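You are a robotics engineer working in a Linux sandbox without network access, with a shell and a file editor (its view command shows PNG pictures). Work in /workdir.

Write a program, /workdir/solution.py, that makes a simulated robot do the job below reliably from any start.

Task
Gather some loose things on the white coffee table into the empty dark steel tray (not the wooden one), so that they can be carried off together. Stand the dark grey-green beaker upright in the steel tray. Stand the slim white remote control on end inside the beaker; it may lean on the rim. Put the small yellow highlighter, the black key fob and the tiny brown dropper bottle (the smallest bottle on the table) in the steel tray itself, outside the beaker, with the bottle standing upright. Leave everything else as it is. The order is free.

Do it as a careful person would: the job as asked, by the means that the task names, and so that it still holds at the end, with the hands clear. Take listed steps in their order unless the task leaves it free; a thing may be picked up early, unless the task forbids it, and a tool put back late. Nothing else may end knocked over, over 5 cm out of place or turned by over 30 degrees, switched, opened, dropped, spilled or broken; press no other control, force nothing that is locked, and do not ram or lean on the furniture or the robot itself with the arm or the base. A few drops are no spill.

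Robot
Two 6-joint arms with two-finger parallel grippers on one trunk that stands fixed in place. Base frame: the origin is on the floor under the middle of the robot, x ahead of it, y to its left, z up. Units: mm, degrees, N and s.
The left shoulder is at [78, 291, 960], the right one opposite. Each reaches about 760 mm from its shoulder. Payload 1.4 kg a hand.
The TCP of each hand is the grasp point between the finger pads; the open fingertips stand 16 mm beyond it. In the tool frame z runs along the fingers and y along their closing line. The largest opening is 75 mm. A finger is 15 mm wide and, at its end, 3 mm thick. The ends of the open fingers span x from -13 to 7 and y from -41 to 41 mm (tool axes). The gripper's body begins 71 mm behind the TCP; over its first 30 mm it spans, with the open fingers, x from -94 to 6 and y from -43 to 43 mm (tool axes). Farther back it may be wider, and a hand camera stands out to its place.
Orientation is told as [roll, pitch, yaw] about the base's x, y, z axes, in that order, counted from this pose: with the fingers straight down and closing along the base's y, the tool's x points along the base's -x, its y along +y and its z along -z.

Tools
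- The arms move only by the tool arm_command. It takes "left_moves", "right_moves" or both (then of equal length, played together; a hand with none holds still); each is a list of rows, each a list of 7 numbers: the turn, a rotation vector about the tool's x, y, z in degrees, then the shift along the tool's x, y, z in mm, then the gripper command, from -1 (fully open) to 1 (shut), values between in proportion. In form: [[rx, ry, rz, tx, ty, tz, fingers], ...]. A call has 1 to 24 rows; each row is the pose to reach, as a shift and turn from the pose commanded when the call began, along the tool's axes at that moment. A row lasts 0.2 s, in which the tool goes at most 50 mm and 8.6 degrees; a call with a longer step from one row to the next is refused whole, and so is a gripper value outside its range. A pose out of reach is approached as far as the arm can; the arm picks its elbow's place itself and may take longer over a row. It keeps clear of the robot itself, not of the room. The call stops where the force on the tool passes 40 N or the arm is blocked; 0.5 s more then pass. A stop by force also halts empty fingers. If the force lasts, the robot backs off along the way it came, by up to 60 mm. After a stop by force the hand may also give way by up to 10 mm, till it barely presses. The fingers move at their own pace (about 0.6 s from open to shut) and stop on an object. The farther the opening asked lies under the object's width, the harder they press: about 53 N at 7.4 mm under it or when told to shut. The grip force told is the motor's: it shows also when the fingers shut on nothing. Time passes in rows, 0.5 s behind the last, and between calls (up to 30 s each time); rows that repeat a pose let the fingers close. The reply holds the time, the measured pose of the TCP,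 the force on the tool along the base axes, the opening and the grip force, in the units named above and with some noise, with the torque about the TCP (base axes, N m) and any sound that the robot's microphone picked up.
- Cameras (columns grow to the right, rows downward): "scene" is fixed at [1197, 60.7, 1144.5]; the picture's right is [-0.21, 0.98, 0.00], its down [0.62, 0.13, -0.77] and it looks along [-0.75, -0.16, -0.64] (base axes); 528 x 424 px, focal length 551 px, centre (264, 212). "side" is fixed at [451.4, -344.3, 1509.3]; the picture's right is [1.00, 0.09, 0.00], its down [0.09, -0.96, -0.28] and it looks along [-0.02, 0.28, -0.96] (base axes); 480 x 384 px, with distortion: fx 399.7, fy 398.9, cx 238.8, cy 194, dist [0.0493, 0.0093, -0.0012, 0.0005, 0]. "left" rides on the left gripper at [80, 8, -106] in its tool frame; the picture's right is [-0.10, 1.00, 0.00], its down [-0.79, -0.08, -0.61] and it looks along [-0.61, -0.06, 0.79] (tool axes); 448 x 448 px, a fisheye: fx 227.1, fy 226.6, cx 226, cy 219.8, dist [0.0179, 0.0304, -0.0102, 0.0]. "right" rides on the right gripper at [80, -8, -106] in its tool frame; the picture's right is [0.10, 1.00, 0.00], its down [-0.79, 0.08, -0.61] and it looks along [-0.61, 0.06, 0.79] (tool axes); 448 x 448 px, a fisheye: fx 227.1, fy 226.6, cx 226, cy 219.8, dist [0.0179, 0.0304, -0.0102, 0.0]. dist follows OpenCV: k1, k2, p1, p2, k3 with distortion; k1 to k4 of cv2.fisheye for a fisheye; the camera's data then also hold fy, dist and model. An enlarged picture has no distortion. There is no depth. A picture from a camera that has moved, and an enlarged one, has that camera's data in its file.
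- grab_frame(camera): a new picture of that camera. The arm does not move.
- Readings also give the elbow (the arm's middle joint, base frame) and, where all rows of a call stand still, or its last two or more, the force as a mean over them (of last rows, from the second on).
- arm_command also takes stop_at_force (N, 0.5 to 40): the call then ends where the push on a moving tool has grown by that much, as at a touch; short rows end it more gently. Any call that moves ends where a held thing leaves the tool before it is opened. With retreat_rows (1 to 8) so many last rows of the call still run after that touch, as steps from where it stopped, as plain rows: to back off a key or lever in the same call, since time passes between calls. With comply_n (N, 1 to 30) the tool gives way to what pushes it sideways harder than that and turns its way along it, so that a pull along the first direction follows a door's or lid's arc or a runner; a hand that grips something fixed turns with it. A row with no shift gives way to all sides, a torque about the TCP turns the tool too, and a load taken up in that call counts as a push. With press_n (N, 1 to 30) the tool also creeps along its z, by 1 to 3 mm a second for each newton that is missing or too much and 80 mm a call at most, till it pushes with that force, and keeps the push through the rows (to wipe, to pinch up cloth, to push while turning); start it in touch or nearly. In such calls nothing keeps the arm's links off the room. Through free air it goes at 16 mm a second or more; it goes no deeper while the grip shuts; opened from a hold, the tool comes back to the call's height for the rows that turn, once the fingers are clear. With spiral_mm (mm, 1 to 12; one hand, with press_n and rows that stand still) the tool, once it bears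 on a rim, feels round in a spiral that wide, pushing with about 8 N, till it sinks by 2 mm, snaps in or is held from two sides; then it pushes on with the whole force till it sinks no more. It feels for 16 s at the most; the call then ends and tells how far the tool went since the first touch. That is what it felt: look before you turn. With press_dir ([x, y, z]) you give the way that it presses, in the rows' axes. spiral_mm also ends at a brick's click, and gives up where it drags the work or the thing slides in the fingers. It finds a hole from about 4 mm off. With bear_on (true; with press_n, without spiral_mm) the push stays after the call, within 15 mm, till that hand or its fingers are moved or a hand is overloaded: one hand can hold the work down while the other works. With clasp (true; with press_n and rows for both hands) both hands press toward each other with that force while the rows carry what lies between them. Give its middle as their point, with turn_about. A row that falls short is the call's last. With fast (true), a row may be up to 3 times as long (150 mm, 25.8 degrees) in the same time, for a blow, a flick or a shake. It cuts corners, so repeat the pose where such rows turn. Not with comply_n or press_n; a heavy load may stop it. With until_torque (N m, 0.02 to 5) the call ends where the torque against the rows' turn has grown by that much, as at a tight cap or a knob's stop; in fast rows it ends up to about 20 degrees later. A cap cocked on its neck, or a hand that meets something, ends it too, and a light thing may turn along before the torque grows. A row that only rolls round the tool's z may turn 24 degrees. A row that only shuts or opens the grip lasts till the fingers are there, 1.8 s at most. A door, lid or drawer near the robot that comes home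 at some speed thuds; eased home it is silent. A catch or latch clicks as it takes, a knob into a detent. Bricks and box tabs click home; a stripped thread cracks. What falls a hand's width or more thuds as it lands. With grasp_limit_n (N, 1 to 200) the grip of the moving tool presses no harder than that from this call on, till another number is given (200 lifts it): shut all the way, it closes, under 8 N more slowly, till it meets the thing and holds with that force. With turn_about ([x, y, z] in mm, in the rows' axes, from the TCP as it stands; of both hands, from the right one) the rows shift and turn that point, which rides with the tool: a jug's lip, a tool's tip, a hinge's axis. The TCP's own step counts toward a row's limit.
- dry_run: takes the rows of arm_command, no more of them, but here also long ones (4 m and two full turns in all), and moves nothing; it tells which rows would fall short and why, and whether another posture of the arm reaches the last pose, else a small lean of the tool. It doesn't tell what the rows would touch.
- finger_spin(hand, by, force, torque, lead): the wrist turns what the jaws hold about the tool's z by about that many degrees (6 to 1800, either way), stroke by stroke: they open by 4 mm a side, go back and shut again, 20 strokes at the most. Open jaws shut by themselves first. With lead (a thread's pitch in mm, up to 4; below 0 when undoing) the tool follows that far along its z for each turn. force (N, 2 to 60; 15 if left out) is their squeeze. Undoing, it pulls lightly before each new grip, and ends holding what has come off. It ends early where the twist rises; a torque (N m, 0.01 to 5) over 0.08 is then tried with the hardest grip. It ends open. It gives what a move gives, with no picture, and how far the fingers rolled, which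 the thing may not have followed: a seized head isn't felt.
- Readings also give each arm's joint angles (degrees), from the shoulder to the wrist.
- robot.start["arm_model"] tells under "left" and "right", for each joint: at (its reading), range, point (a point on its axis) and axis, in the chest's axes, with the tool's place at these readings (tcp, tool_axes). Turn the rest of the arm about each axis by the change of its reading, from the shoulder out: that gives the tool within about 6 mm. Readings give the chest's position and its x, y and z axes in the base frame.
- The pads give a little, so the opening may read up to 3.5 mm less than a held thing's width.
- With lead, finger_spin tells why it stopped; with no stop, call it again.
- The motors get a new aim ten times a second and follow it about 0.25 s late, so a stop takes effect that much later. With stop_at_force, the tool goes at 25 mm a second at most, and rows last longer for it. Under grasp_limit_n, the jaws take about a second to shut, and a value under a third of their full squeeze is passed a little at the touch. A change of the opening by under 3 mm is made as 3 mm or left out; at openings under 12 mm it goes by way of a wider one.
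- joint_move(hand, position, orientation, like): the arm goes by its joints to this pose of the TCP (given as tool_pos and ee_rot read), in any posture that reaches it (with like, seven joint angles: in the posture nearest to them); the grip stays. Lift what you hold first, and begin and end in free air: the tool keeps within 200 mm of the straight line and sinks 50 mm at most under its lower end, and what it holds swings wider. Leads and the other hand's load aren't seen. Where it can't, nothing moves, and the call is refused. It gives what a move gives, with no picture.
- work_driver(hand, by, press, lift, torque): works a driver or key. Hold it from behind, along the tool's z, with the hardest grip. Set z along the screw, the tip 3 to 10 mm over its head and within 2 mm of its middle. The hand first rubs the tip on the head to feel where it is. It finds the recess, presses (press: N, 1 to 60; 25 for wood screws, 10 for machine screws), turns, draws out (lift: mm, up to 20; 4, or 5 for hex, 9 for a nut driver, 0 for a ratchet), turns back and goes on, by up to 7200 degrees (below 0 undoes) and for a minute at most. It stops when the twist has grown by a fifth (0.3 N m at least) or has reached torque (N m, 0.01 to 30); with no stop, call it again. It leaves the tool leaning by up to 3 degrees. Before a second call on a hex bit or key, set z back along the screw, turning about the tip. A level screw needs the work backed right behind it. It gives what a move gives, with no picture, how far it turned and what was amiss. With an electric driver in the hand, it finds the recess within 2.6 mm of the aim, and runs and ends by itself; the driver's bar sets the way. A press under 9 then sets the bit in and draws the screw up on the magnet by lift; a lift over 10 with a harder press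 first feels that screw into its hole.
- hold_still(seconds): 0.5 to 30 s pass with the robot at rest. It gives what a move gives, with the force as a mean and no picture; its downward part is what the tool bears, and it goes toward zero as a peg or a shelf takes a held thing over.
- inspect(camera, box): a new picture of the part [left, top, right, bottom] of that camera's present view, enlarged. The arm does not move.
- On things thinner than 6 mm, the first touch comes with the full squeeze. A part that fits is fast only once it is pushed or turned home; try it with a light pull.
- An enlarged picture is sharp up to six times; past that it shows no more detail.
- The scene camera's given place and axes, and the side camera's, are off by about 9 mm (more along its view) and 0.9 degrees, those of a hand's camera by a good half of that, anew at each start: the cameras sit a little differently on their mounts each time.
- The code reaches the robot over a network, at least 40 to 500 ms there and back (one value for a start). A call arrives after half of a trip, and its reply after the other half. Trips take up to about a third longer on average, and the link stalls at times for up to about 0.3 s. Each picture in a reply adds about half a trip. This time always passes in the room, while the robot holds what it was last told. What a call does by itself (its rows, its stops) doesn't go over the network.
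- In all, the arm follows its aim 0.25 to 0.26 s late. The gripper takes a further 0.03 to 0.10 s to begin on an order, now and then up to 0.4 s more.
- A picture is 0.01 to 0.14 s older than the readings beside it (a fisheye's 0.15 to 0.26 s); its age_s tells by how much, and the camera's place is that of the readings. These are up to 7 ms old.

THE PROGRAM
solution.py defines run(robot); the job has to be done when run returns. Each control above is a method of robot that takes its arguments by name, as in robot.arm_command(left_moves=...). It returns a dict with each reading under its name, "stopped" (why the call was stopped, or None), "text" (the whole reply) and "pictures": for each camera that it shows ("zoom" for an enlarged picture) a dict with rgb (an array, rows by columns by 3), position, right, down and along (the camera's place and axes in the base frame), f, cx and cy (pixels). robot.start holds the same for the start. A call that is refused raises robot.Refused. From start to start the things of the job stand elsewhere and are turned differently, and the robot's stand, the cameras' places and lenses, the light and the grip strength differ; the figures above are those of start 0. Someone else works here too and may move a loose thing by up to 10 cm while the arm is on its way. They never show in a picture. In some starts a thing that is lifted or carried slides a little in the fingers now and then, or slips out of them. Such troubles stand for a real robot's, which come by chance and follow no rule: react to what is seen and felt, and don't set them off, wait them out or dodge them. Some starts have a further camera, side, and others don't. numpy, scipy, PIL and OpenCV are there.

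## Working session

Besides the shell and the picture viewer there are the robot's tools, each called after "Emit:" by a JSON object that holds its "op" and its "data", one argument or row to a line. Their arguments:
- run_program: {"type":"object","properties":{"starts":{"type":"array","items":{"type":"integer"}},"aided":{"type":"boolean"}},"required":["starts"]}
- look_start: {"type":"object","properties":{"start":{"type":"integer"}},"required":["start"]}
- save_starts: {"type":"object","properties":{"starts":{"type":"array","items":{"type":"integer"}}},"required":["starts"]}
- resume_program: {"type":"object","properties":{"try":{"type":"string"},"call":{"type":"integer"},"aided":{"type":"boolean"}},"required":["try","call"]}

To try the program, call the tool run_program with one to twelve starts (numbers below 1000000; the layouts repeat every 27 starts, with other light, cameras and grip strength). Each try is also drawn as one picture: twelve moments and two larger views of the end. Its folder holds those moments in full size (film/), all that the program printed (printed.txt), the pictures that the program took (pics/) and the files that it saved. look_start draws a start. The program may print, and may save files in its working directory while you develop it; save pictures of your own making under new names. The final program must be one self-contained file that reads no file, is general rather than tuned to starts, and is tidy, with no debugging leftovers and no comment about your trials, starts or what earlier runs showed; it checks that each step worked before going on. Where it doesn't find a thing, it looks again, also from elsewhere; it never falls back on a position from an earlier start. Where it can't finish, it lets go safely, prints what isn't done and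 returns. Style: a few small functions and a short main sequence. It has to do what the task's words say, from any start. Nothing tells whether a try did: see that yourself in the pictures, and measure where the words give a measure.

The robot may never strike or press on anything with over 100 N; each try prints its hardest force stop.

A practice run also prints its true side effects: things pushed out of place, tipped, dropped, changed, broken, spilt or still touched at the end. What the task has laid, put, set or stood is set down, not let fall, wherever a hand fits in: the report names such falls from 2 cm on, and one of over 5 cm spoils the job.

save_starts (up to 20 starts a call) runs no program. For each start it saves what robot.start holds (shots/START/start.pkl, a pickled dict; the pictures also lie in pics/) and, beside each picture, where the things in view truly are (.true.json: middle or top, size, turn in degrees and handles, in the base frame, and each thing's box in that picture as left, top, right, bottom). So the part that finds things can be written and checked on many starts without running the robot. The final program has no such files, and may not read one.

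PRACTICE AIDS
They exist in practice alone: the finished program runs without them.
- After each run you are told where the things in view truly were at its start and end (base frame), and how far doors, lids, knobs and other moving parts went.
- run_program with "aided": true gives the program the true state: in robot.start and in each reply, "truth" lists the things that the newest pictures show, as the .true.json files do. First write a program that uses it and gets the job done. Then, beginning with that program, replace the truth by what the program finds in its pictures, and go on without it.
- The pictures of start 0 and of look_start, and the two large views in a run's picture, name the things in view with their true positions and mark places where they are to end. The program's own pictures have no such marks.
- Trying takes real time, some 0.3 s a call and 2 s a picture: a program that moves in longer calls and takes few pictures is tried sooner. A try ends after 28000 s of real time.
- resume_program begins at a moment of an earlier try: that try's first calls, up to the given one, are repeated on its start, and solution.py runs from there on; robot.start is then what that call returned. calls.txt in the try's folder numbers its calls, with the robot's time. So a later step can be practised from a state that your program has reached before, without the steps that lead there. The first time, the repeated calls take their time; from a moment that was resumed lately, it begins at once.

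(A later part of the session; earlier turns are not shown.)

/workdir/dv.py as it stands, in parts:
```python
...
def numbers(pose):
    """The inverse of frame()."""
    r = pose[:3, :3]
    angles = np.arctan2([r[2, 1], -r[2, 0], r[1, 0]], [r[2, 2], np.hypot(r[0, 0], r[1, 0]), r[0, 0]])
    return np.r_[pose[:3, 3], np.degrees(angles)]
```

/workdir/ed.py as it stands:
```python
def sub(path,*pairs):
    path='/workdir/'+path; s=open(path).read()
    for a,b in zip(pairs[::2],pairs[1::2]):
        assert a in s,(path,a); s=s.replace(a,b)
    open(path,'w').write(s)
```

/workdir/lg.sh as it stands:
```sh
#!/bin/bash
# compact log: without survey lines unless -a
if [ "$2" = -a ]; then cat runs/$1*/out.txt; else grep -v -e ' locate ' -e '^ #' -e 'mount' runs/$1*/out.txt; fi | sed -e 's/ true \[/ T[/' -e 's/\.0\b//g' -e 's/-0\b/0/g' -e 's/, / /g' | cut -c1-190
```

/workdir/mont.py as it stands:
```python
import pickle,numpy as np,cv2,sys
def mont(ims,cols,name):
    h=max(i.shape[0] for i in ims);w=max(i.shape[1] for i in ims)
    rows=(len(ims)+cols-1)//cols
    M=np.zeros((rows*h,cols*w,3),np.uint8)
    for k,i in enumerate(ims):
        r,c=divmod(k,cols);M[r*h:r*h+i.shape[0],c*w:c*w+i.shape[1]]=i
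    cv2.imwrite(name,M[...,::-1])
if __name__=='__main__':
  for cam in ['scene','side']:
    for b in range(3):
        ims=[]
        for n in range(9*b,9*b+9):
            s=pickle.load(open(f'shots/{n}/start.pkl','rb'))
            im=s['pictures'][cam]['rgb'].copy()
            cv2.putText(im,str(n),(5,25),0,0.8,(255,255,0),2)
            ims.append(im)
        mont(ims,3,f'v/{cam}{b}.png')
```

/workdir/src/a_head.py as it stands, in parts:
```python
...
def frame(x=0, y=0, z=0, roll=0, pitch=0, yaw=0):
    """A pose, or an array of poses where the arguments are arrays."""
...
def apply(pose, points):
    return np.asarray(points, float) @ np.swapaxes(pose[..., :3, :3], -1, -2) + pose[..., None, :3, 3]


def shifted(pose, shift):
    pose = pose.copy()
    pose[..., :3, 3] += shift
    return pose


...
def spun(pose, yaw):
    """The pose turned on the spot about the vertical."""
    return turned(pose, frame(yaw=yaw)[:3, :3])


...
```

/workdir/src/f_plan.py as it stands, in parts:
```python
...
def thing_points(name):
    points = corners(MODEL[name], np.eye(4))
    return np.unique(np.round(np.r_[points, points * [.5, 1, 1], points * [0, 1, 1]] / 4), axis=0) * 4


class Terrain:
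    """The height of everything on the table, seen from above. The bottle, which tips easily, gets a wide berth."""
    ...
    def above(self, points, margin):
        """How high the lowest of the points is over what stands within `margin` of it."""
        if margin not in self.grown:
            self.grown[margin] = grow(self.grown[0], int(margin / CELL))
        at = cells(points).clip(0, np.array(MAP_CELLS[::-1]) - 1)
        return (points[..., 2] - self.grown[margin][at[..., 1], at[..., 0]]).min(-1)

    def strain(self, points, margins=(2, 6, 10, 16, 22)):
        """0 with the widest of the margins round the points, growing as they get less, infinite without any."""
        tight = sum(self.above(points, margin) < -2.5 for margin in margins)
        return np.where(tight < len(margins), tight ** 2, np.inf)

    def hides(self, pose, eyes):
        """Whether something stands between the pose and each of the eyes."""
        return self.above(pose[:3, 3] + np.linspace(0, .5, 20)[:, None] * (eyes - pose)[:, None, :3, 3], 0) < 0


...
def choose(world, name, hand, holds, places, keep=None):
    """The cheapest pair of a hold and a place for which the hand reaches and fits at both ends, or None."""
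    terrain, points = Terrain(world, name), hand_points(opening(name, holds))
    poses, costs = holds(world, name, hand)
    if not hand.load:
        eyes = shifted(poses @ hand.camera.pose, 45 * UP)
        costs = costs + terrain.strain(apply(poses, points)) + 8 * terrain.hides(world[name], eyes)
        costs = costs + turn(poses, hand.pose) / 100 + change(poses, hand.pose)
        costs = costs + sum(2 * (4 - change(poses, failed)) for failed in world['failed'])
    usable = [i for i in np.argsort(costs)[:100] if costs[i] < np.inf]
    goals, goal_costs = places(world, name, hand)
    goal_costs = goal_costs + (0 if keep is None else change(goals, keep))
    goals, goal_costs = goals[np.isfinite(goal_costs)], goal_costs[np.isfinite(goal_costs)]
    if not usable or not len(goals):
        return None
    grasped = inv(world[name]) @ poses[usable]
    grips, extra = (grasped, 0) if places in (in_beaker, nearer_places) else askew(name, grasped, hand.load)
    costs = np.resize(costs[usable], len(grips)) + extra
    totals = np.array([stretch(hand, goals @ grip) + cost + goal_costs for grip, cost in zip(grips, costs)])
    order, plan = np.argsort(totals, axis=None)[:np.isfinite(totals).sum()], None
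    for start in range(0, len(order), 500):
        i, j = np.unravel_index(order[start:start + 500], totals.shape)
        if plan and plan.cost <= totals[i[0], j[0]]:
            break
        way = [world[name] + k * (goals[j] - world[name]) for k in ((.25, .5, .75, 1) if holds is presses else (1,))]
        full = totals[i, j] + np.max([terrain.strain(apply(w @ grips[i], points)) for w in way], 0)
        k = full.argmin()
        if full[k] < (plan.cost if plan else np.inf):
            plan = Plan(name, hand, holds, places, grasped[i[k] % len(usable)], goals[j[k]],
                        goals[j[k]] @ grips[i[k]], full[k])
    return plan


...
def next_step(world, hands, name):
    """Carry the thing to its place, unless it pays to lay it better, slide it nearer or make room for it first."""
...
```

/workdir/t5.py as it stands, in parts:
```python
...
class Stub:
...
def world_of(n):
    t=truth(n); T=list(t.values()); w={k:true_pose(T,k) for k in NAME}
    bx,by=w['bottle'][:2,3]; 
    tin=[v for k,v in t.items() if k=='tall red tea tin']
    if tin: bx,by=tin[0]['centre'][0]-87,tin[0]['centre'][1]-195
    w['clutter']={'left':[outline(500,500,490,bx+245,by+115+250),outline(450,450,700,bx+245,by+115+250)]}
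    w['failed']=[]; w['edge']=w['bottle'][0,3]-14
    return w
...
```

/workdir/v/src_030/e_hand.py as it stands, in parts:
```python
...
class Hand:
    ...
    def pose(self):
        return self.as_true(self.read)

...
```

View /workdir/v/a.jpg

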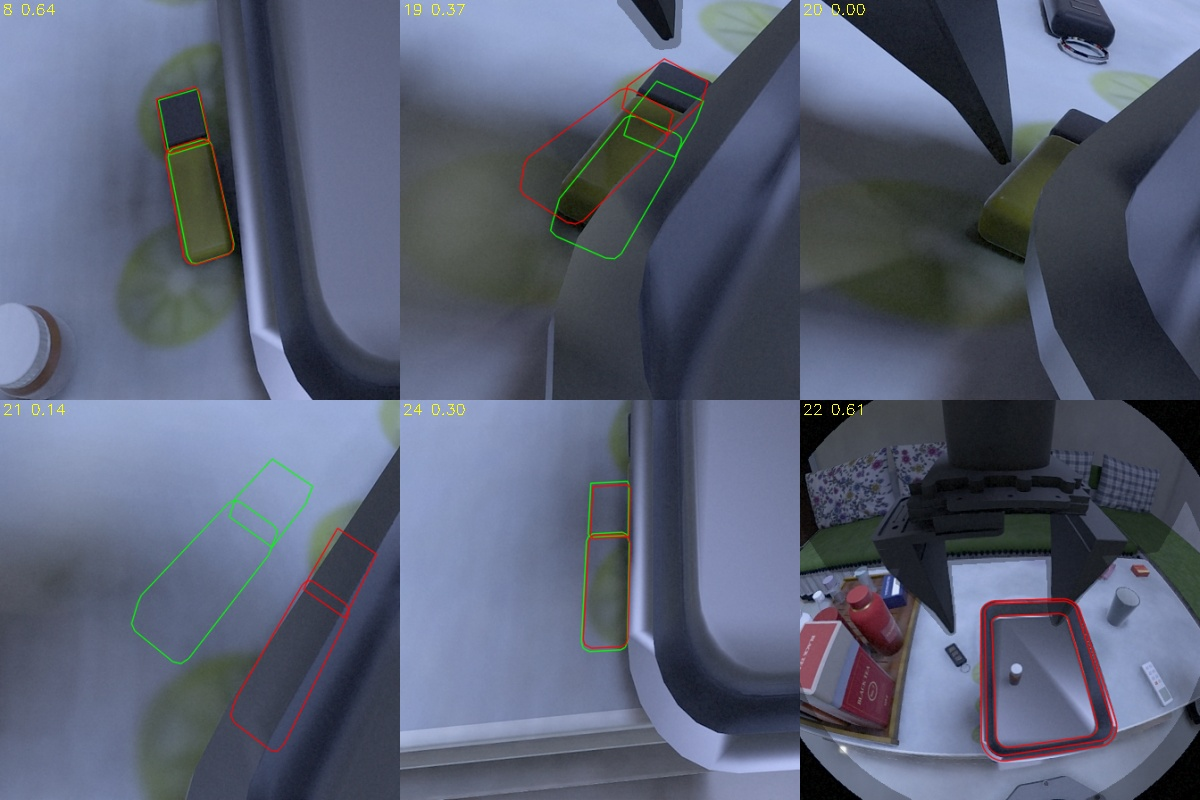

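```bash
cd /workdir && python - <<'E'
from dv import *
H=frame(424,144,472,-27,-28,37)
print(apply(H,[[-7,38.5,-16],[-7,-38.5,-16],[5,-38.5,-16]]))
E
grep -h -A4 "PLAN left highlighter" runs/025_start146/out.txt runs/027_start65/out.txt | cut -c1-170; grep -h "PLAN.*nearer" runs/02[5-9]*/out.txt runs/034*/out.txt | cut -d' ' -f3- | cut -c1-120
```

```text
[[414.7 170.8 440.7]
 [442.9 106.2 471.6]
 [451.3 112.5 477.2]]
c80 t286 PLAN left highlighter nearer_places cost 18 from [456 150 473 -27 -14 63] to [456 190 473 -27 -14 63]
  #14 c86 approach high 0.24 [425 195 425 12 2 1] d[-24.2 28.2 -5.7 11.7 3.2 -5.7] 
>> the highlighter is not where it was
   recover at [458 150 519 -27 -15 63] opening 75.0
 #15 c91 tray 0.61 [548 0 474 -0 0 -0]
--
c98 t340 PLAN left highlighter nearer_places cost 20 from [439 135 473 -27 -14 23] to [439 175 473 -27 -14 23]
  #19 c104 approach high 0.63 [449 163 443 1 1 7] d[0.5 -3.5 11.8 1.2 1.6 -0.2] 
  c119 lower [439 135 473 -27 -14 22] off [5.3 -2.6 -2.9] touch slack 23 -3/4 -4/4 -3/6 -3/4 -1/4 -0/7 -0/10 1/-0
  #20 touch [444 132 470 -28 -15 22]
   slid [449 206 431 0 -0 7] 1/-0 40/-5
--
c125 t395 PLAN left highlighter tray_places cost 6 from [426 203 442 0 -10 1] to [425 -0 446 0 -10 -80]
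  #22 c130 approach high 0.57 [430 201 426 0 1 1] d[0.1 -1.2 -5.2 0.2 1.0 0.1] 
  c140 lower [426 203 442 0 -10 1] off [1.6 -0.4 0.8] touch slack 21 -23/6 -4/4 -2/6 -4/4 -2/6 -0/8 -0/10 0/3
  #23 c144 check_load high 0.53 [421 208 460 -1 4 -0] in[2 -0 -11 -0 10 0]>[4 -0 -14 -1 13 -1] op 21.1 
   replan cost 1 hand [427 13 447 1 -13 -99] thing [426 6 434 -0 0 -100] bias [-15.0 1.8 -0.1]
PLAN left fob nearer_places cost 21 from [634 350 481 38 -20 -74] to [464 350 481 38 -20 -74]
PLAN left fob nearer_places cost 23 from [585 206 460 0 -46 17] to [405 226 460 0 -46 17]
PLAN left fob nearer_places cost 41 from [620 187 460 0 -50 13] to [420 207 460 0 -50 13]
PLAN left highlighter nearer_places cost 18 from [456 150 473 -27 -14 63] to [456 190 473 -27 -14 63]
PLAN left highlighter nearer_places cost 20 from [439 135 473 -27 -14 23] to [439 175 473 -27 -14 23]
PLAN left fob nearer_places cost 25 from [583 203 461 0 -34 -37] to [413 203 461 0 -34 -37]
PLAN left fob nearer_places cost 32 from [603 180 461 0 -42 1] to [423 210 461 0 -42 1]
PLAN left fob nearer_places cost 44 from [633 215 460 0 -50 19] to [443 225 460 0 -50 19]
PLAN left fob nearer_places cost 22 from [598 270 476 -27 -14 90] to [458 270 476 -27 -14 90]
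PLAN left highlighter nearer_places cost 18 from [573 208 458 0 -34 -13] to [463 248 458 0 -34 -13]
PLAN left fob nearer_places cost 27 from [642 241 477 34 -33 -58] to [482 261 477 34 -33 -58]
PLAN left fob nearer_places cost 28 from [614 256 461 0 -42 13] to [454 276 461 0 -42 13]
PLAN left fob nearer_places cost 42 from [574 209 460 0 -46 7] to [394 219 460 0 -46 7]
PLAN left fob nearer_places cost 17 from [459 180 461 0 -30 -43] to [429 200 461 0 -30 -43]
PLAN left highlighter nearer_places cost 20 from [569 210 458 0 -30 4] to [429 230 458 0 -30 4]
PLAN left fob nearer_places cost 28 from [613 202 460 0 -50 -25] to [423 202 460 0 -50 -25]
PLAN right remote nearer_places cost 16 from [378 -289 470 -11 -28 5] to [358 -339 470 -11 -28 5]
PLAN left fob nearer_places cost 22 from [621 206 460 0 -46 16] to [441 236 460 0 -46 16]
PLAN left fob nearer_places cost 89 from [622 137 460 0 -46 1] to [442 167 460 0 -46 1]
PLAN left fob nearer_places cost 15 from [575 128 460 0 -46 -25] to [375 138 460 0 -46 -25]
PLAN left fob nearer_places cost 36 from [582 219 461 0 -42 15] to [432 269 461 0 -42 15]
PLAN left highlighter nearer_places cost 30 from [587 259 457 0 -50 20] to [397 259 457 0 -50 20]
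PLAN left fob nearer_places cost 42 from [565 179 461 0 -34 -21] to [395 179 461 0 -34 -21]
PLAN left fob nearer_places cost 120 from [600 169 459 0 -54 2] to [450 199 459 0 -54 2]
PLAN right remote nearer_places cost 21 from [475 -334 463 0 -42 -20] to [435 -334 463 0 -42 -20]
PLAN left fob nearer_places cost 21 from [600 184 468 13 -32 -49] to [460 224 468 13 -32 -49]
PLAN left fob nearer_places cost 30 from [575 206 461 0 -34 -38] to [405 206 461 0 -34 -38]
PLAN left fob nearer_places cost 33 from [579 213 461 0 -34 -38] to [409 223 461 0 -34 -38]
PLAN left fob nearer_places cost 94 from [588 106 460 0 -46 -49] to [408 146 460 0 -46 -49]
PLAN left fob nearer_places cost 9 from [596 125 460 0 -46 -25] to [406 155 460 0 -46 -25]
PLAN left highlighter nearer_places cost 18 from [424 139 472 -27 -28 36] to [424 179 472 -27 -28 36]
PLAN left highlighter nearer_places cost 36 from [494 188 458 0 -34 -39] to [424 208 458 0 -34 -39]
PLAN left fob nearer_places cost 12 from [605 179 460 0 -46 5] to [455 219 460 0 -46 5]
PLAN left highlighter nearer_places cost 41 from [598 199 458 0 -42 -30] to [428 239 458 0 -42 -30]
PLAN left highlighter nearer_places cost 19 from [427 257 458 0 -42 -25] to [417 227 458 0 -42 -25]
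PLAN left fob nearer_places cost 36 from [558 173 461 0 -34 -20] to [398 173 461 0 -34 -20]
PLAN left fob nearer_places cost 29 from [365 187 461 0 -34 -25] to [395 167 461 0 -34 -25]
PLAN left fob nearer_places cost 143 from [607 159 459 0 -54 2] to [457 189 459 0 -54 2]
PLAN left fob nearer_places cost 25 from [606 174 468 11 -28 -48] to [466 204 468 11 -28 -48]
```

```bash
cd /workdir && cp -r src v/src_034 && python - <<'E'
from ed import sub
sub('src/f_plan.py',
"""    def hides(self, pose, eyes):
        \"\"\"Whether something stands between the pose and each of the eyes.\"\"\"
        return self.above(pose[:3, 3] + np.linspace(0, .5, 20)[:, None] * (eyes - pose)[:, None, :3, 3], 0) < 0
""",
"""    def hides(self, points, eyes):
        \"\"\"The share of the points that something hides from each of the eyes.\"\"\"
        lines = points[:, None] + np.linspace(0, .5, 20)[:, None] * (eyes[:, None, None, :3, 3] - points[:, None])
        return (self.above(lines, 0) < -2.5).mean(1)
""",
"""    poses, costs = holds(world, name, hand)
    if not hand.load:
        eyes = shifted(poses @ hand.camera.pose, 45 * UP)
        costs = costs + terrain.strain(apply(poses, points)) + 8 * terrain.hides(world[name], eyes)
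""",
"""    sag, stages = (12 * UP, np.linspace(0, 1, 7)[1:]) if holds is presses else (0, [1])
    poses, costs = holds(world, name, hand)
    if not hand.load:
        hidden = terrain.hides(apply(world[name], thing_points(name)), shifted(poses @ hand.camera.pose, 45 * UP))
        costs = costs + terrain.strain(apply(poses, points) - sag) + 25 * hidden
""",
"""        way = [world[name] + k * (goals[j] - world[name]) for k in ((.25, .5, .75, 1) if holds is presses else (1,))]
        full = totals[i, j] + np.max([terrain.strain(apply(w @ grips[i], points)) for w in way], 0)
""",
"""        way = [world[name] + k * (goals[j] - world[name]) for k in stages]
        full = totals[i, j] + np.max([terrain.strain(apply(w @ grips[i], points) - sag) for w in way], 0)
""")
E
cat > t43.py <<'E'
from t5 import *
for n in range(8):
    w=world_of(11); hands=[Stub('left'),Stub('right')]; rng=np.random.default_rng(n)
    w['bottle']=frame(515,70,464.5); w['highlighter']=spun(shifted(w['highlighter'],rng.normal(0,4,3)*[1,1,0]*(n>0)),rng.normal(0,4)*(n>0))
    t0=time.time(); p=next_step(w,hands,'highlighter')
    if not p: print(n,None); continue
    H=w[p.name]@p.grasp; T=Terrain(w,p.name)
    print(n,numbers(w[p.name])[[0,1,5]],p.holds.__name__,p.places.__name__,round(p.cost),numbers(H),numbers(p.end)[:3],'hid',T.hides(apply(w[p.name],thing_points(p.name)),shifted(H@p.hand.camera.pose,45*UP)[None]),round(time.time()-t0))
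print([len(thing_points(k)) for k in SIZE])
E
python t43.py; (for n in $(seq 27 53); do echo $n; done | OMP_NUM_THREADS=1 xargs -P $(nproc) -n 1 python t5.py) | sort -n
```

```text
0 [439. 172.   8.] presses nearer_places 22 [423.8 149.1 479.5 -45.9 -22.5  39.4] [403.8 219.1 479.5] hid [0.] 2
1 [440.4 175.3   2.8] presses nearer_places 18 [425.2 154.6 479.5 -45.9 -22.5  40.2] [425.2 194.6 479.5] hid [0.] 2
2 [439.8 169.9  -1.8] presses nearer_places 20 [424.4 151.  479.5 -45.9 -22.5  39.7] [424.4 211.  479.5] hid [0.] 2
3 [447.2 161.8   5.7] presses nearer_places 51 [434.9 141.3 479.5 -45.9 -22.5  48.5] [424.9 231.3 479.5] hid [0.7] 2
4 [436.4 171.3  10.6] presses nearer_places 27 [421.7 142.9 477.5 -37.9 -19.5  26.2] [421.7 192.9 477.5] hid [0.] 2
5 [435.8 166.7   9.7] presses nearer_places 38 [420.7 138.6 477.5 -37.9 -19.5  25.5] [420.7 218.6 477.5] hid [0.2] 2
6 [443.2 179.1   7.4] presses nearer_places 17 [424.7 151.1 477.5 -37.9 -19.5  17.8] [424.7 191.1 477.5] hid [0.] 2
7 [439.  173.2   4.4] presses nearer_places 20 [424.3 147.4 477.5 -37.9 -19.5  26.9] [424.3 207.4 477.5] hid [0.] 2
[150, 40, 142, 48, 183]
27: Lbot:tray(10) Lhig:near(30) Lhig:tray(24) Lfob:near(13) Rbot:asid(22) Lfob:tray(10) Rbea:tray(6) Rrem:in_b(5)  OK 12
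28: Lbot:tray(7) Lfob:tray(18) Lhig:tray(24) Rbea:tray(5) Rrem:in_b(4)  OK 5
29: Lbot:tray(6) Lhig:tray(6) Lfob:near(25) Lfob:tray(10) Rbea:tray(10) Rrem:in_b(5)  OK 5
30: Lbot:tray(5) Lhig:tray(16) Lfob:near(30) Lfob:tray(10) Rbea:tray(6) Rrem:in_b(5)  OK 4
31: Lbot:tray(5) Lhig:tray(7) Lfob:tray(12) Rbea:tray(5) Rrem:hand(17) Rrem:in_b(5)  OK 4
32: Lbot:tray(5) Lhig:tray(10) Lfob:tray(19) Rbea:tray(5) Rrem:in_b(5)  OK 2
33: Lbot:tray(5) Lhig:tray(5) Lfob:tray(14) Rbea:tray(5) Rrem:in_b(5)  OK 3
34: Lbot:tray(7) Lhig:tray(8) Lfob:near(31) Lfob:tray(18) Rbea:tray(5) Rrem:in_b(5)  OK 7
35: Lbot:tray(9) Lfob:tray(22) Lhig:tray(23) Rbea:tray(7) Rrem:hand(16) Rrem:in_b(5)  OK 9
36: Lbot:tray(6) Lhig:tray(12) Lfob:near(33) Lfob:tray(15) Rbea:tray(5) Rrem:in_b(5)  OK 6
37: Lbot:tray(20) Rbot:asid(40) Lhig:tray(29) Lfob:near(42) Rhig:near(16) Lfob:tray(48) Rbea:tray(7) Rrem:in_b(12)  OK 10
38: Lbot:tray(6) Lhig:near(22) Lhig:tray(6) Lfob:tray(19) Rbea:tray(7) Rrem:hand(18) Rrem:in_b(5)  OK 4
39: Lbot:tray(9) Lhig:near(28) Lhig:tray(11) Rbot:asid(33) Lfob:tray(20) Rbea:tray(6) Rrem:hand(24) Rrem:in_b(5)  OK 7
40: Lbot:tray(7) Lfob:tray(8) Lhig:near(38) Lhig:tray(10) Rbea:tray(6) Rrem:in_b(5)  OK 4
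41: Lbot:tray(5) Lhig:tray(11) Lfob:near(22) Lfob:tray(9) Rbea:tray(6) Rrem:hand(18) Rrem:in_b(5)  OK 5
42: Lbot:tray(6) Lhig:tray(8) Lfob:near(40) Lfob:tray(14) Rbea:tray(5) Rrem:near(17) Rrem:in_b(5)  OK 7
43: Lbot:tray(8) Lhig:tray(31) Lfob:near(49) Lfob:near(31) Lfob:tray(20) Rbea:tray(7) Rrem:hand(18) Rrem:in_b(5)  OK 9
44: Lbot:tray(10) Rbot:asid(20) Lhig:tray(10) Lfob:near(80) Rhig:near(35) Lfob:tray(12) Rbea:tray(7) Rrem:near(21) Rrem:in_b(5)  OK 8
45: Lbot:tray(6) Lhig:tray(5) Lfob:tray(12) Rbea:tray(6) Rrem:hand(16) Rrem:in_b(5)  OK 3
46: Lbot:tray(5) Lhig:tray(6) Lfob:near(21) Lfob:tray(8) Rbea:tray(6) Rrem:in_b(5)  OK 4
47: Lbot:tray(7) Lhig:tray(10) Lfob:near(75) Rbot:asid(20) Lfob:tray(10) Rbea:tray(6) Rrem:hand(18) Rrem:in_b(5)  OK 11
48: Lbot:tray(6) Lhig:near(19) Lhig:tray(12) Lfob:near(19) Lfob:tray(7) Rbea:tray(5) Rrem:in_b(5)  OK 7
49: Lbot:tray(7) Lhig:tray(15) Lfob:near(32) Lfob:tray(11) Rbea:tray(7) Rrem:in_b(5)  OK 5
50: Lbot:tray(7) Lhig:tray(14) Lfob:near(35) Lfob:tray(18) Rbea:tray(5) Rrem:hand(18) Rrem:in_b(5)  OK 6
51: Lbot:tray(7) Lhig:near(18) Lhig:tray(7) Lfob:near(27) Lfob:tray(15) Rbea:tray(7) Rrem:in_b(5)  OK 6
52: Lbot:tray(7) Lhig:tray(6) Lfob:near(26) Lfob:tray(13) Rbea:tray(5) Rrem:in_b(5)  OK 5
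53: Lbot:tray(5) Lfob:near(15) Lfob:tray(5) Lhig:tray(10) Rbea:tray(5) Rrem:in_b(5)  OK 6
```

```bash
cd /workdir; cat t39.py | head -30; (for n in $(seq 0 79); do echo $n; done | OMP_NUM_THREADS=1 timeout 560 xargs -P 2 -n 10 python t39.py) | sort -n | awk '/FAIL/{print} {n++} END{print n}'
```

```text
# offline: one thing moved by 50..100 mm
from t5 import *
for a in sys.argv[1:]:
    n=int(a); rng=np.random.default_rng(n); w=world_of(n%27); name=list(SIZE)[n%5]; t0=time.time()
    for _ in range(200):
        d=rng.uniform(50,100); an=rng.uniform(0,6.283); p=spun(shifted(w[name],[d*np.cos(an),d*np.sin(an),0]),rng.uniform(-30,30))
        pts=apply(p,thing_points(name))
        if np.isfinite(Terrain(w,name).strain(pts,(8,))) and pts[:,0].min()>w['edge']-15 and not in_tray(w,p) and min(gap(p,shoulder(s)) for s in SIDES)<615: break
    else: print(n,'no move'); continue
    w[name]=p; s=f'{n} {name} {numbers(p)[[0,1,5]]} r{min(gap(p,shoulder(s)) for s in SIDES):.0f}: '; hands=[Stub('left'),Stub('right')]
    for i in range(16):
        q=next_plan(w,hands)
        if not q: break
        w[q.name]=spun(shifted(q.goal,rng.normal(0,3,3)*[1,1,0]),rng.normal(0,20 if q.holds is presses else 3))
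        s+=f"{q.hand.side[0].upper()}{q.name[:3]}:{q.places.__name__[:4]}({q.cost:.0f}) "
    ok=all(finished(w,k) for k in SIZE)
    print('OK' if ok else 'FAIL '+s+str([k for k in SIZE if not finished(w,k)]),flush=True)
80
```

Emit:
{"op": "run_program", "data": {
  "starts": [254,281,308,335]
}}

```text
start 254: the program ran to its end; ended at 578 s after 495 calls; force stops 0; side effects: none; picture: runs/035_start254/film.png
truly, at the start (base frame, mm): dark green beaker middle [667.0, -262.0, 479.0], turned -143.0 degrees; steel tray top [540.0, 10.0, 427.0], turned -90.0 degrees; remote control middle [422.0, -292.0, 433.0], turned -172.0 degrees; tea cup top [667.0, -262.0, 430.0], turned -143.0 degrees; small highlighter middle [439.0, 172.0, 431.0], turned 8.0 degrees; key fob middle [592.0, 233.0, 432.0], turned -149.0 degrees; dropper bottle middle [380.0, 240.0, 459.0], turned -90.0 degrees; lid middle [380.0, 240.0, 488.0], turned -90.0 degrees; tall red tea tin lid middle [467.0, 435.0, 667.0], turned -92.0 degrees; tall red tea tin middle [467.0, 435.0, 569.0], turned -92.0 degrees; steel tray middle [540.0, 10.0, 449.0], turned -90.0 degrees; round red tea caddy lid middle [636.0, 424.0, 634.0], turned -90.0 degrees; orange tea tin lid middle [464.0, 529.0, 630.0], turned -92.0 degrees; round red tea caddy middle [636.0, 424.0, 548.0], turned -90.0 degrees; orange tea tin middle [464.0, 529.0, 548.0], turned -92.0 degrees; slim red tea caddy lid middle [589.0, 511.0, 614.0], turned -90.0 degrees
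truly, at the end (base frame, mm): dark green beaker middle [594.0, -28.0, 483.0], turned -123.0 degrees; steel tray top [540.0, 10.0, 427.0], turned -90.0 degrees; remote control middle [598.0, -29.0, 501.0], turned -13.0 degrees; tea cup top [594.0, -28.0, 434.0], turned -123.0 degrees; small highlighter middle [419.0, 11.0, 435.0], turned -78.0 degrees; key fob middle [449.0, 70.0, 436.0], turned 160.0 degrees; dropper bottle middle [540.0, 76.0, 463.0], turned -89.0 degrees; tall red tea tin lid middle [467.0, 435.0, 667.0], turned -92.0 degrees; orange tea tin lid middle [464.0, 529.0, 630.0], turned -92.0 degrees; tall red tea tin middle [467.0, 435.0, 569.0], turned -92.0 degrees; round red tea caddy lid middle [636.0, 424.0, 634.0], turned -90.0 degrees; slim red tea caddy lid middle [589.0, 511.0, 614.0], turned -90.0 degrees; orange tea tin middle [464.0, 529.0, 548.0], turned -92.0 degrees; lid middle [540.0, 76.0, 492.0], turned -89.0 degrees; round red tea caddy middle [636.0, 424.0, 548.0], turned -90.0 degrees; steel tray middle [540.0, 10.0, 449.0], turned -90.0 degrees
the left arm was stopped: stopped in row 1 (left hand): the held thing left the tool; the commanded pose is now the measured one
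Everything is in the tray.

start 281: the program ran to its end; ended at 454 s after 325 calls; force stops 0; side effects: tea cup tipped; tea cup was dropped, not set down; picture: runs/035_start281/film.png
truly, at the start (base frame, mm): dark green beaker middle [667.0, -262.0, 479.0], turned -143.0 degrees; steel tray top [540.0, 10.0, 427.0], turned -90.0 degrees; remote control middle [422.0, -292.0, 433.0], turned -172.0 degrees; tea cup top [667.0, -262.0, 430.0], turned -143.0 degrees; small highlighter middle [439.0, 172.0, 431.0], turned 8.0 degrees; key fob middle [592.0, 233.0, 432.0], turned -149.0 degrees; dropper bottle middle [380.0, 240.0, 459.0], turned -90.0 degrees; tall red tea tin lid middle [467.0, 435.0, 667.0], turned -92.0 degrees; lid middle [380.0, 240.0, 488.0], turned -90.0 degrees; tall red tea tin middle [467.0, 435.0, 569.0], turned -92.0 degrees; round red tea caddy lid middle [636.0, 424.0, 634.0], turned -90.0 degrees; orange tea tin lid middle [464.0, 529.0, 630.0], turned -92.0 degrees; round red tea caddy middle [636.0, 424.0, 548.0], turned -90.0 degrees; slim red tea caddy lid middle [589.0, 512.0, 614.0], turned -90.0 degrees; steel tray middle [540.0, 10.0, 449.0], turned -90.0 degrees; orange tea tin middle [464.0, 529.0, 548.0], turned -92.0 degrees
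truly, at the end (base frame, mm): dark green beaker middle [561.0, 8.0, 464.0], turned -159.0 degrees; steel tray top [539.0, 9.0, 427.0], turned -90.0 degrees; remote control middle [422.0, -292.0, 433.0], turned -172.0 degrees; tea cup top [578.0, -38.0, 460.0], turned -159.0 degrees; small highlighter middle [416.0, 10.0, 435.0], turned -98.0 degrees; key fob middle [495.0, -21.0, 436.0], turned 149.0 degrees; dropper bottle middle [531.0, 74.0, 463.0], turned -90.0 degrees; tall red tea tin lid middle [467.0, 435.0, 667.0], turned -92.0 degrees; lid middle [531.0, 74.0, 492.0], turned -90.0 degrees; round red tea caddy lid middle [636.0, 424.0, 634.0], turned -90.0 degrees; tall red tea tin middle [467.0, 435.0, 569.0], turned -92.0 degrees; orange tea tin lid middle [464.0, 529.0, 630.0], turned -92.0 degrees; round red tea caddy middle [636.0, 424.0, 548.0], turned -90.0 degrees; slim red tea caddy lid middle [589.0, 512.0, 614.0], turned -90.0 degrees; steel tray middle [539.0, 9.0, 449.0], turned -90.0 degrees; orange tea tin middle [464.0, 529.0, 548.0], turned -92.0 degrees
the right arm was stopped: stopped in row 9 (right hand): the held thing left the tool; the commanded pose is now the measured one
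Not in place: beaker, remote

start 308: the program ran to its end; ended at 973 s after 585 calls; force stops 0; side effects: none; picture: runs/035_start308/film.png
truly, at the start (base frame, mm): dark green beaker middle [667.0, -262.0, 479.0], turned -143.0 degrees; steel tray top [540.0, 10.0, 427.0], turned -90.0 degrees; remote control middle [422.0, -292.0, 433.0], turned -172.0 degrees; tea cup top [667.0, -262.0, 430.0], turned -143.0 degrees; small highlighter middle [439.0, 172.0, 431.0], turned 8.0 degrees; key fob middle [592.0, 233.0, 432.0], turned -149.0 degrees; dropper bottle middle [380.0, 240.0, 459.0], turned -90.0 degrees; lid middle [380.0, 240.0, 488.0], turned -90.0 degrees; tall red tea tin lid middle [467.0, 435.0, 667.0], turned -92.0 degrees; tall red tea tin middle [467.0, 435.0, 569.0], turned -92.0 degrees; steel tray middle [540.0, 10.0, 449.0], turned -90.0 degrees; round red tea caddy lid middle [636.0, 424.0, 634.0], turned -90.0 degrees; orange tea tin lid middle [464.0, 529.0, 630.0], turned -92.0 degrees; round red tea caddy middle [636.0, 424.0, 548.0], turned -90.0 degrees; orange tea tin middle [464.0, 529.0, 548.0], turned -92.0 degrees; slim red tea caddy lid middle [589.0, 511.0, 614.0], turned -90.0 degrees
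truly, at the end (base frame, mm): dark green beaker middle [612.0, -23.0, 483.0], turned -88.0 degrees; steel tray top [540.0, 10.0, 427.0], turned -90.0 degrees; remote control middle [614.0, -20.0, 501.0], turned 48.0 degrees; tea cup top [612.0, -23.0, 434.0], turned -88.0 degrees; small highlighter middle [409.0, 20.0, 435.0], turned -95.0 degrees; key fob middle [495.0, -5.0, 436.0], turned 160.0 degrees; dropper bottle middle [527.0, 74.0, 463.0], turned -92.0 degrees; tall red tea tin lid middle [467.0, 435.0, 667.0], turned -92.0 degrees; orange tea tin lid middle [464.0, 529.0, 630.0], turned -92.0 degrees; tall red tea tin middle [467.0, 435.0, 569.0], turned -92.0 degrees; round red tea caddy lid middle [636.0, 424.0, 634.0], turned -90.0 degrees; slim red tea caddy lid middle [589.0, 511.0, 614.0], turned -90.0 degrees; orange tea tin middle [464.0, 529.0, 548.0], turned -92.0 degrees; lid middle [527.0, 74.0, 492.0], turned -92.0 degrees; round red tea caddy middle [636.0, 424.0, 548.0], turned -90.0 degrees; slim red tea caddy middle [589.0, 511.0, 537.0], turned -90.0 degrees
the fob is not where it was
the left arm was stopped: stopped in row 3 (left hand): the held thing left the tool; the commanded pose is now the measured one
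the right arm was stopped: stopped in row 1 (right hand): the held thing left the tool; the commanded pose is now the measured one
Everything is in the tray.

start 335: the program ran to its end; ended at 571 s after 452 calls; force stops 0; side effects: none; picture: runs/035_start335/film.png
truly, at the start (base frame, mm): dark green beaker middle [667.0, -262.0, 479.0], turned -143.0 degrees; steel tray top [540.0, 10.0, 427.0], turned -90.0 degrees; remote control middle [422.0, -292.0, 433.0], turned -172.0 degrees; tea cup top [667.0, -262.0, 430.0], turned -143.0 degrees; small highlighter middle [439.0, 172.0, 431.0], turned 8.0 degrees; key fob middle [592.0, 233.0, 432.0], turned -149.0 degrees; dropper bottle middle [380.0, 240.0, 459.0], turned -90.0 degrees; lid middle [380.0, 240.0, 488.0], turned -90.0 degrees; tall red tea tin lid middle [467.0, 435.0, 667.0], turned -92.0 degrees; tall red tea tin middle [467.0, 435.0, 569.0], turned -92.0 degrees; steel tray middle [540.0, 10.0, 449.0], turned -90.0 degrees; round red tea caddy lid middle [636.0, 424.0, 634.0], turned -90.0 degrees; orange tea tin lid middle [464.0, 529.0, 630.0], turned -92.0 degrees; round red tea caddy middle [636.0, 424.0, 548.0], turned -90.0 degrees
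truly, at the end (base frame, mm): dark green beaker middle [612.0, -38.0, 483.0], turned -126.0 degrees; steel tray top [540.0, 10.0, 427.0], turned -90.0 degrees; remote control middle [614.0, -33.0, 501.0], turned 48.0 degrees; tea cup top [612.0, -38.0, 434.0], turned -126.0 degrees; small highlighter middle [413.0, 22.0, 435.0], turned -95.0 degrees; key fob middle [500.0, -1.0, 436.0], turned 180.0 degrees; dropper bottle middle [527.0, 77.0, 463.0], turned -110.0 degrees; tall red tea tin lid middle [467.0, 435.0, 667.0], turned -92.0 degrees; orange tea tin lid middle [464.0, 529.0, 630.0], turned -92.0 degrees; tall red tea tin middle [467.0, 435.0, 569.0], turned -92.0 degrees; round red tea caddy lid middle [636.0, 424.0, 634.0], turned -90.0 degrees; slim red tea caddy lid middle [589.0, 512.0, 614.0], turned -90.0 degrees; orange tea tin middle [464.0, 529.0, 548.0], turned -92.0 degrees; lid middle [527.0, 77.0, 492.0], turned -110.0 degrees; round red tea caddy middle [636.0, 424.0, 548.0], turned -90.0 degrees; steel tray middle [540.0, 10.0, 449.0], turned -90.0 degrees
Everything is in the tray.
```

```bash
cd /workdir; ./lg.sh 035_start281 -a | sed -n '/PLAN right beaker/,$p' | head -30; for f in runs/02[1-9]*/out.txt runs/03[4-9]*/out.txt; do grep -q "left the tool" $f && { echo "== $f"; grep -B2 -A3 "!! stopped" $f | grep -v "^>>" | grep -v '!! [0-9]' | cut -c1-140; }; done
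```

```text
c220 t652 PLAN right beaker tray_places cost 7 from [664 -224 525 -7 -40 19] to [593 -17 529 -7 -40 59]
  #23 c227 approach beak 0.67 [683 -268 478 2 -1 0] d[5.8 -7.7 -1.1 2.1 0.7 0] 
  c238 lower [664 -224 525 -7 -40 19] off [0.3 0.2 0.9] free slack 8 -25/4 -21/7 -3/6 -4/6 -3/5 -3/8
  #24 c242 check_load beak 0.51 [650 -265 492 -1 2 3] in[-29 -35 -40 -8 40 -20]>[-30 -34 -38 -6 38 -15] op 5.1 
   replan cost 3 hand [596 -16 530 -5 -40 59] thing [627 -36 484 0 -1 44] bias [-13.7 11.3 4]
   !! 244 stopped in row 9 (right hand): the held thing left the tool; the commanded pose is now the measured one
   !! stopped 244 stopped in row 9 (right hand): the held thing left the tool; the commanded pose is now the measured one
>> the right arm was stopped: stopped in row 9 (right hand): the held thing left the tool; the commanded pose is now the measured one
   recover at [617 -36 635 -8 -41 56] opening 0
 #25 c251 tray 0.54 [551 15 475 0 -1 0]
    right afar 0.37 [552 8 473 0 0 0] bias [-17.4 15.7 3.7] [0.5 3.1 3.3] 
  #26 c254 locate remo 0.71 [438 -295 426 -1 -1 -172] d[0.9 -5 -7.8 0.9 1.4 0.4] 
  #27 c256 locate fob 0.50 [522 -27 425 1 -1 150] d[-1.1 3.7 -11.1 0.8 1.5 -9.3] 
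  #28 c258 locate high 0.76 [426 5 443 1 -1 -97] d[1.8 1.3 8.2 0.7 0.6 0.3] 
  #29 c260 locate bott 0.47 [537 71 474 8 3 1] d[-6.4 0.3 9.2 7.7 3 0.1] 
  #30 c262 locate bott 0.44 [546 80 454 6 3 0] d[1.7 7.1 -6.8 6.5 3.5 0.2] 
  #31 c264 locate bott 0.22 [336 -232 444 171 85 -102] d[0.2 2.3 5.3 -4.5 0.9 0.1] 
  #32 c266 locate bott 0.29 [332 -378 440 62 90 -28] d[0.9 0.9 1.3 0.2 0.4 0.4] 
  #33 c268 locate bott 0.26 [596 102 447 -143 87 43] d[-1.7 0.5 8 1.8 -2.3 5] 
 #34 c278 tray 0.50 [550 11 469 0 0 0]
    left afar 0.41 [563 18 473 0 0 0] bias [-22.8 -14.2 -2.7] [1.4 1.9 0] 
 #35 c289 tray 0.53 [548 18 471 1 0 0]
    right afar 0.19 [554 11 473 0 0 0] bias [-20.6 18.1 2.1] [-1.3 2.6 3.2] 
 #36 c301 tray 0.48 [556 14 475 -1 0 1]
    left afar 0.38 [562 17 473 0 0 0] bias [-28.7 -12.8 -1.8] [2.2 1.9 0.1] 
 #37 c313 tray 0.54 [557 -2 472 -1 0 0]
    right afar 0.34 [561 16 473 0 0 0] bias [-27.1 5.1 3.7] [0.3 2.9 3.5] 
 #38 c324 tray 0.48 [570 23 467 0 0 0]
    left afar 0.43 [563 18 473 0 0 0] bias [-25 -11 -7.4] [1.8 2.3 0.4] 
>> Not in place: beaker remote
== runs/026_start136/out.txt
   replan cost 3 hand [522 -128 531 -3 -19 81] thing [561 -129 483 -0 -0 70] bias [4.4 17.5 -5.3]
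   !! stopped 177 stopped in row 4 (right hand): the held thing left the tool; the commanded pose is now the measured one
   recover at [531 -298 625 -5 -17 24] opening 0.0
 #21 c184 tray 0.56 [521 -94 477 0 0 5]
== runs/026_start150/out.txt
   replan cost 8 hand [388 -110 452 -4 -22 -19] thing [398 -113 440 -4 -7 -20] bias [-13.8 13.2 -2.7]
   !! stopped 171 stopped in row 9 (left hand): the held thing left the tool; the commanded pose is now the measured one
   recover at [421 20 542 0 -17 -51] opening 0.0
 #22 c177 tray 0.57 [509 -67 473 0 -0 -1]
== runs/026_start160/out.txt
  c319 lower [422 -332 442 0 15 -89] off [1.8 -0.2 2.8] touch slack 10 -22/7 -3/5 -2/4 -3/5 -0/6 -0/8 -0/8 1/-1
   !! stopped 321 stopped in row 4 (right hand): the held thing left the tool; the commanded pose is now the measured one
   recover at [409 -329 474 -1 16 -89] opening 0.0
 #41 c327 tray 0.55 [517 -33 478 -2 1 1]
== runs/028_start170/out.txt
   replan cost 1 hand [403 -347 442 -2 3 80] thing [404 -346 433 0 -0 80] bias [-13.3 -12.2 -4.7]
   !! stopped 290 stopped in row 5 (right hand): the held thing left the tool; the commanded pose is now the measured one
   recover at [394 -356 488 0 4 42] opening 0.0
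 #33 c299 tray 0.55 [601 -44 476 0 0 1]
== runs/035_start254/out.txt
   replan cost 0 hand [433 -0 482 -2 -4 58] thing [442 4 434 0 0 61] bias [-14.1 -7.2 -3.8]
   !! stopped 147 stopped in row 1 (left hand): the held thing left the tool; the commanded pose is now the measured one
   recover at [405 200 487 -7 2 5] opening 0.0
 #17 c159 tray 0.59 [551 14 469 -0 0 0]
== runs/035_start281/out.txt
   replan cost 3 hand [596 -16 530 -5 -40 59] thing [627 -36 484 -0 -1 44] bias [-13.7 11.3 4.0]
   !! stopped 244 stopped in row 9 (right hand): the held thing left the tool; the commanded pose is now the measured one
   recover at [617 -36 635 -8 -41 56] opening 0.0
 #25 c251 tray 0.54 [551 15 475 0 -1 -0]
== runs/035_start308/out.txt
   replan cost 5 hand [476 -7 451 4 -27 -83] thing [478 -13 442 -4 7 99] bias [-7.7 -6.5 -0.5]
   !! stopped 243 stopped in row 3 (left hand): the held thing left the tool; the commanded pose is now the measured one
   recover at [518 241 557 2 -20 29] opening 0.0
 #31 c252 tray 0.57 [542 10 469 -0 -1 -1]
--
   replan cost -0 hand [574 -43 555 -1 -62 36] thing [609 -21 502 176 -90 -149] bias [-9.5 -3.8 -5.7]
   !! stopped 465 stopped in row 1 (right hand): the held thing left the tool; the commanded pose is now the measured one
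   recover at [400 -294 481 -1 25 -80] opening 0.0
 #51 c473 tray 0.53 [542 23 478 -0 0 -0]
```

View /workdir/runs/035_start281/film.png

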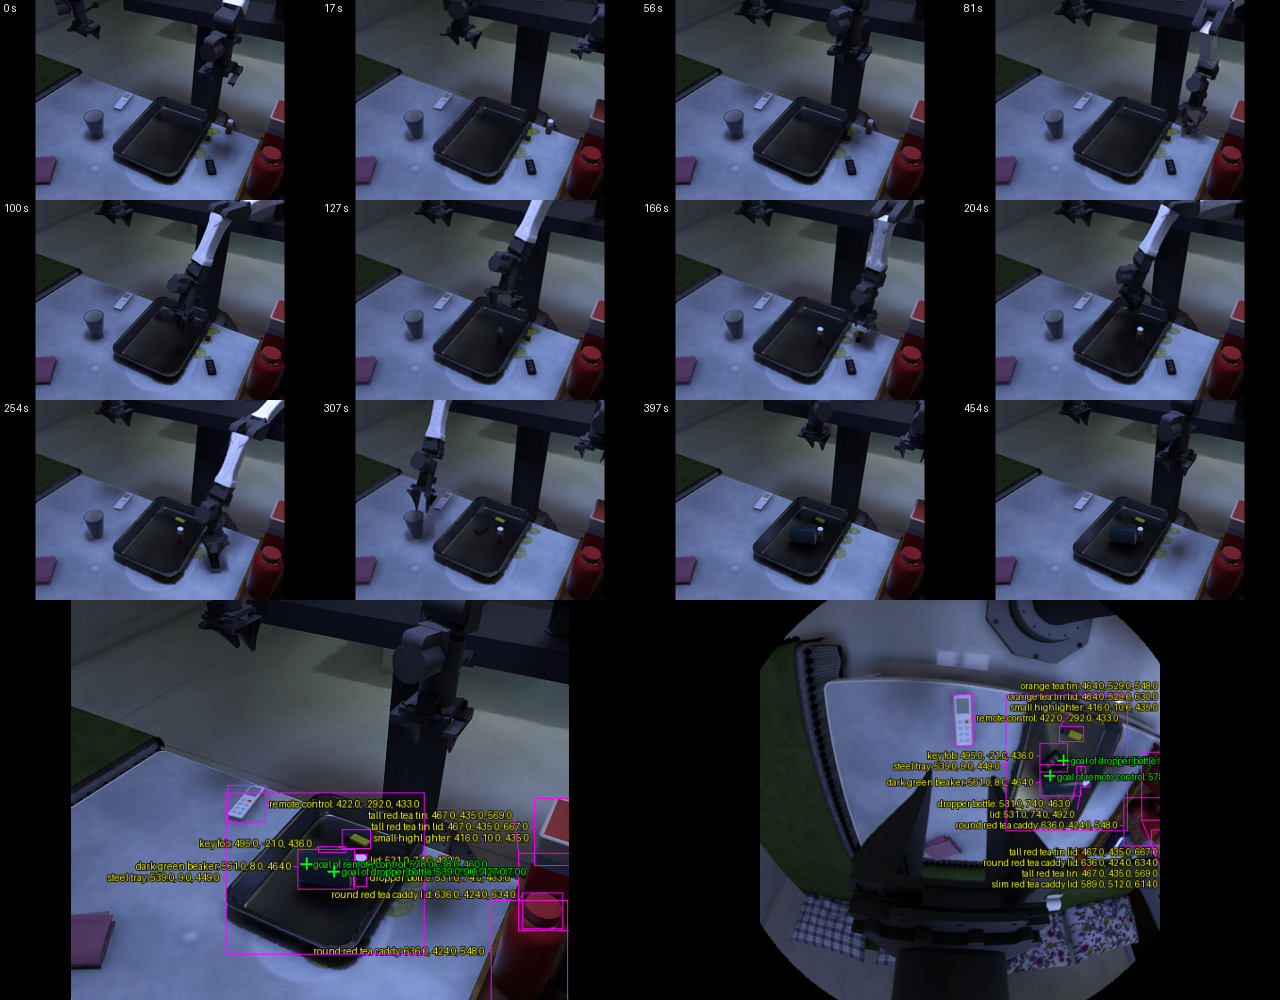

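```bash
cd /workdir && ./lg.sh 026_start150 -a | sed -n '/!! stopped/,$p' | head -24 | cut -c1-150; cat runs/026_start150/printed.txt; ls runs/026_start150; echo; ./lg.sh 026_start136 -a | sed -n '/!! stopped/,$p' | head -14 | cut -c1-150; cat top.py
```

```text
   !! stopped 171 stopped in row 9 (left hand): the held thing left the tool; the commanded pose is now the measured one
>> the left arm was stopped: stopped in row 9 (left hand): the held thing left the tool; the commanded pose is now the measured one
   recover at [421 20 542 0 -17 -51] opening 0
 #22 c177 tray 0.57 [509 -67 473 0 0 -1]
    left afar 0.41 [513 -69 473 0 0 -1] bias [-20.8 14.5 -3.7] [4.7 0.1 0.5] 
  #23 c180 locate fob 0.67 [403 28 443 3 5 -16] d[-2.2 1.8 10.3 3.9 3.9 0.1] 
  #24 c182 locate high 0.67 [410 -39 440 0 1 18] d[2 5.2 4.8 0.5 0.9 0.4] 
  #25 c184 locate bott 0.62 [505 -5 460 1 1 -2] d[4 0.7 -4.1 1.1 1.3 0] 
c186 t448 PLAN right beaker tray_places cost 5 from [580 -350 527 -5 -15 16] to [528 -101 531 -5 -15 75]
  #26 c191 approach beak 0.75 [599 -389 472 2 0 0] d[1.9 -3.2 -6.9 1.7 0.5 0] 
  c202 lower [581 -350 527 -5 -20 17] off [0.5 0.1 0.4] free slack 13 -14/6 -10/1 -2/-2 -22/6 -4/4 -3/4 -2/4 -3/5
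  #27 c206 check_load beak 0.55 [591 -388 497 -1 -3 4] in[-11 -35 -50 -1 20 -16]>[-5 -40 -58 0 16 -12] op 4.5 
   replan cost 2 hand [524 -94 538 -3 -15 75] thing [568 -95 483 0 0 63] bias [-21 18.5 -4.3]
  #28 afar 0.32 [513 -70 473 0 0 -1]
  #29 c213 check_load beak 0.52 [570 -97 544 -2 1 60] in[-5 -40 -57 0 16 -12]>[-6 -40 -57 -2 16 -15] op 4.5 
   replan cost 1 hand [525 -93 538 -2 -16 74] thing [568 -95 483 0 0 59] bias [-21 18.5 -4.3]
  c229 lower [525 -93 538 -2 -16 74] off [2.6 1.2 -5.5] touch slack 8 -3/2 -3/6 -3/5 -2/3 -3/2 0/4 0/4 1/-7
  #30 c234 confirm beak 0.80 [561 -102 482 1 -1 59] d[-6.9 -6.8 0.6 1.4 0.2 0] 
c234 t556 PLAN right remote handy_places cost 17 from [419 -292 442 0 -15 42] to [406 -383 442 0 -15 80]
  #31 c239 approach remo 0.63 [417 -293 432 1 1 42] d[-4.5 -4 -1.6 0.1 1.1 0.2] 
  c249 lower [419 -292 442 0 -15 42] off [0.6 0.1 1.6] touch slack 22 -24/2 -3/2 -4/3 -2/4 -2/8 0/10 0/14 1/3
  #32 c253 check_load remo 0.59 [412 -286 462 1 0 42] in[2 0 -9 0 15 0]>[4 0 -13 0 14 0] op 41.3 
   replan cost 2 hand [411 -356 444 0 -14 -100] thing [409 -363 432 0 0 -100] bias [-22.5 17.1 -4.9]
  #33 afar 0.41 [514 -70 473 0 0 -1]
the left arm was stopped: stopped in row 9 (left hand): the held thing left the tool; the commanded pose is now the measured one
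Everything is in the tray.
calls.txt
film
film.png
log.pkl
out.txt
pics
printed.txt
sheet0.jpg
sheet1.jpg
solution.py

   !! stopped 177 stopped in row 4 (right hand): the held thing left the tool; the commanded pose is now the measured one
>> the right arm was stopped: stopped in row 4 (right hand): the held thing left the tool; the commanded pose is now the measured one
   recover at [531 -298 625 -5 -17 24] opening 0
 #21 c184 tray 0.56 [521 -94 477 0 0 5]
    right afar 0.30 [524 -95 473 0 0 4] bias [2.5 17.7 -1.1] [0.7 -1.8 2.4] 
  #22 c187 locate beak 0.83 [530 -312 472 1 0 0] d[4 0.7 -7.2 0.7 0 0] 
  #23 c189 locate remo 0.75 [359 -323 430 -2 -3 142] d[0.1 1.4 -3.8 2.9 1.2 0.1] 
  #24 c191 locate fob 0.55 [424 -55 445 -3 -2 -77] d[11.5 14.1 8.4 -2.8 2 -1] 
  #25 c193 locate high 0.72 [418 -129 437 10 2 -72] d[21 21.4 2.1 5 -8.5 0.2] 
  #26 c195 locate bott 0.62 [481 -23 464 1 1 -30] d[7.8 13.8 0.2 1.7 0.1 0] 
c195 t480 PLAN right beaker tray_places cost 5 from [521 -272 526 -6 -25 2] to [551 -102 530 -6 -25 47]
  #27 c200 approach beak 0.70 [533 -319 470 1 0 0] d[7 -8.1 -9.1 1 0.4 0] 
  c212 lower [521 -272 526 -6 -25 2] off [1 0.7 1.3] free slack 23 -13/6 -9/2 -2/4 -25/3 -3/7 -3/4 -2/4
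  #28 c216 check_load beak 0.50 [513 -313 504 -2 1 5] in[-16 -35 -48 5 25 0]>[-15 -36 -48 5 24 5] op 5.1 
# dev: tips the bottle over at its first pick-up, to practise the recovery
from dev import *
import dev
@wrap(None,'pick_up')
def _(f,world,p):
    f(world,p)
    if p.name=='bottle' and not S.get('tipped'):
        S['tipped']=1; h=p.hand; rng=np.random.default_rng(int(abs(world['tray'][0,3]*100)))
        a=rng.uniform(-100,100); R=(frame(yaw=a)@frame(pitch=38)@frame(yaw=-a))[:3,:3]
        h.move(turned(shifted(h.pose,-24*UP),R)); h.grip(OPEN); h.move(shifted(h.pose,30*UP)); h.asked=0; h.send(np.eye(4)[None]); 
        raise Setback('tipped on purpose')
@wrap(None,'next_plan')
def _(f,world,hands):
    if S.get('tipped') and finished(world,'bottle'): raise SystemError('bottle done')
    return f(world,hands)
```

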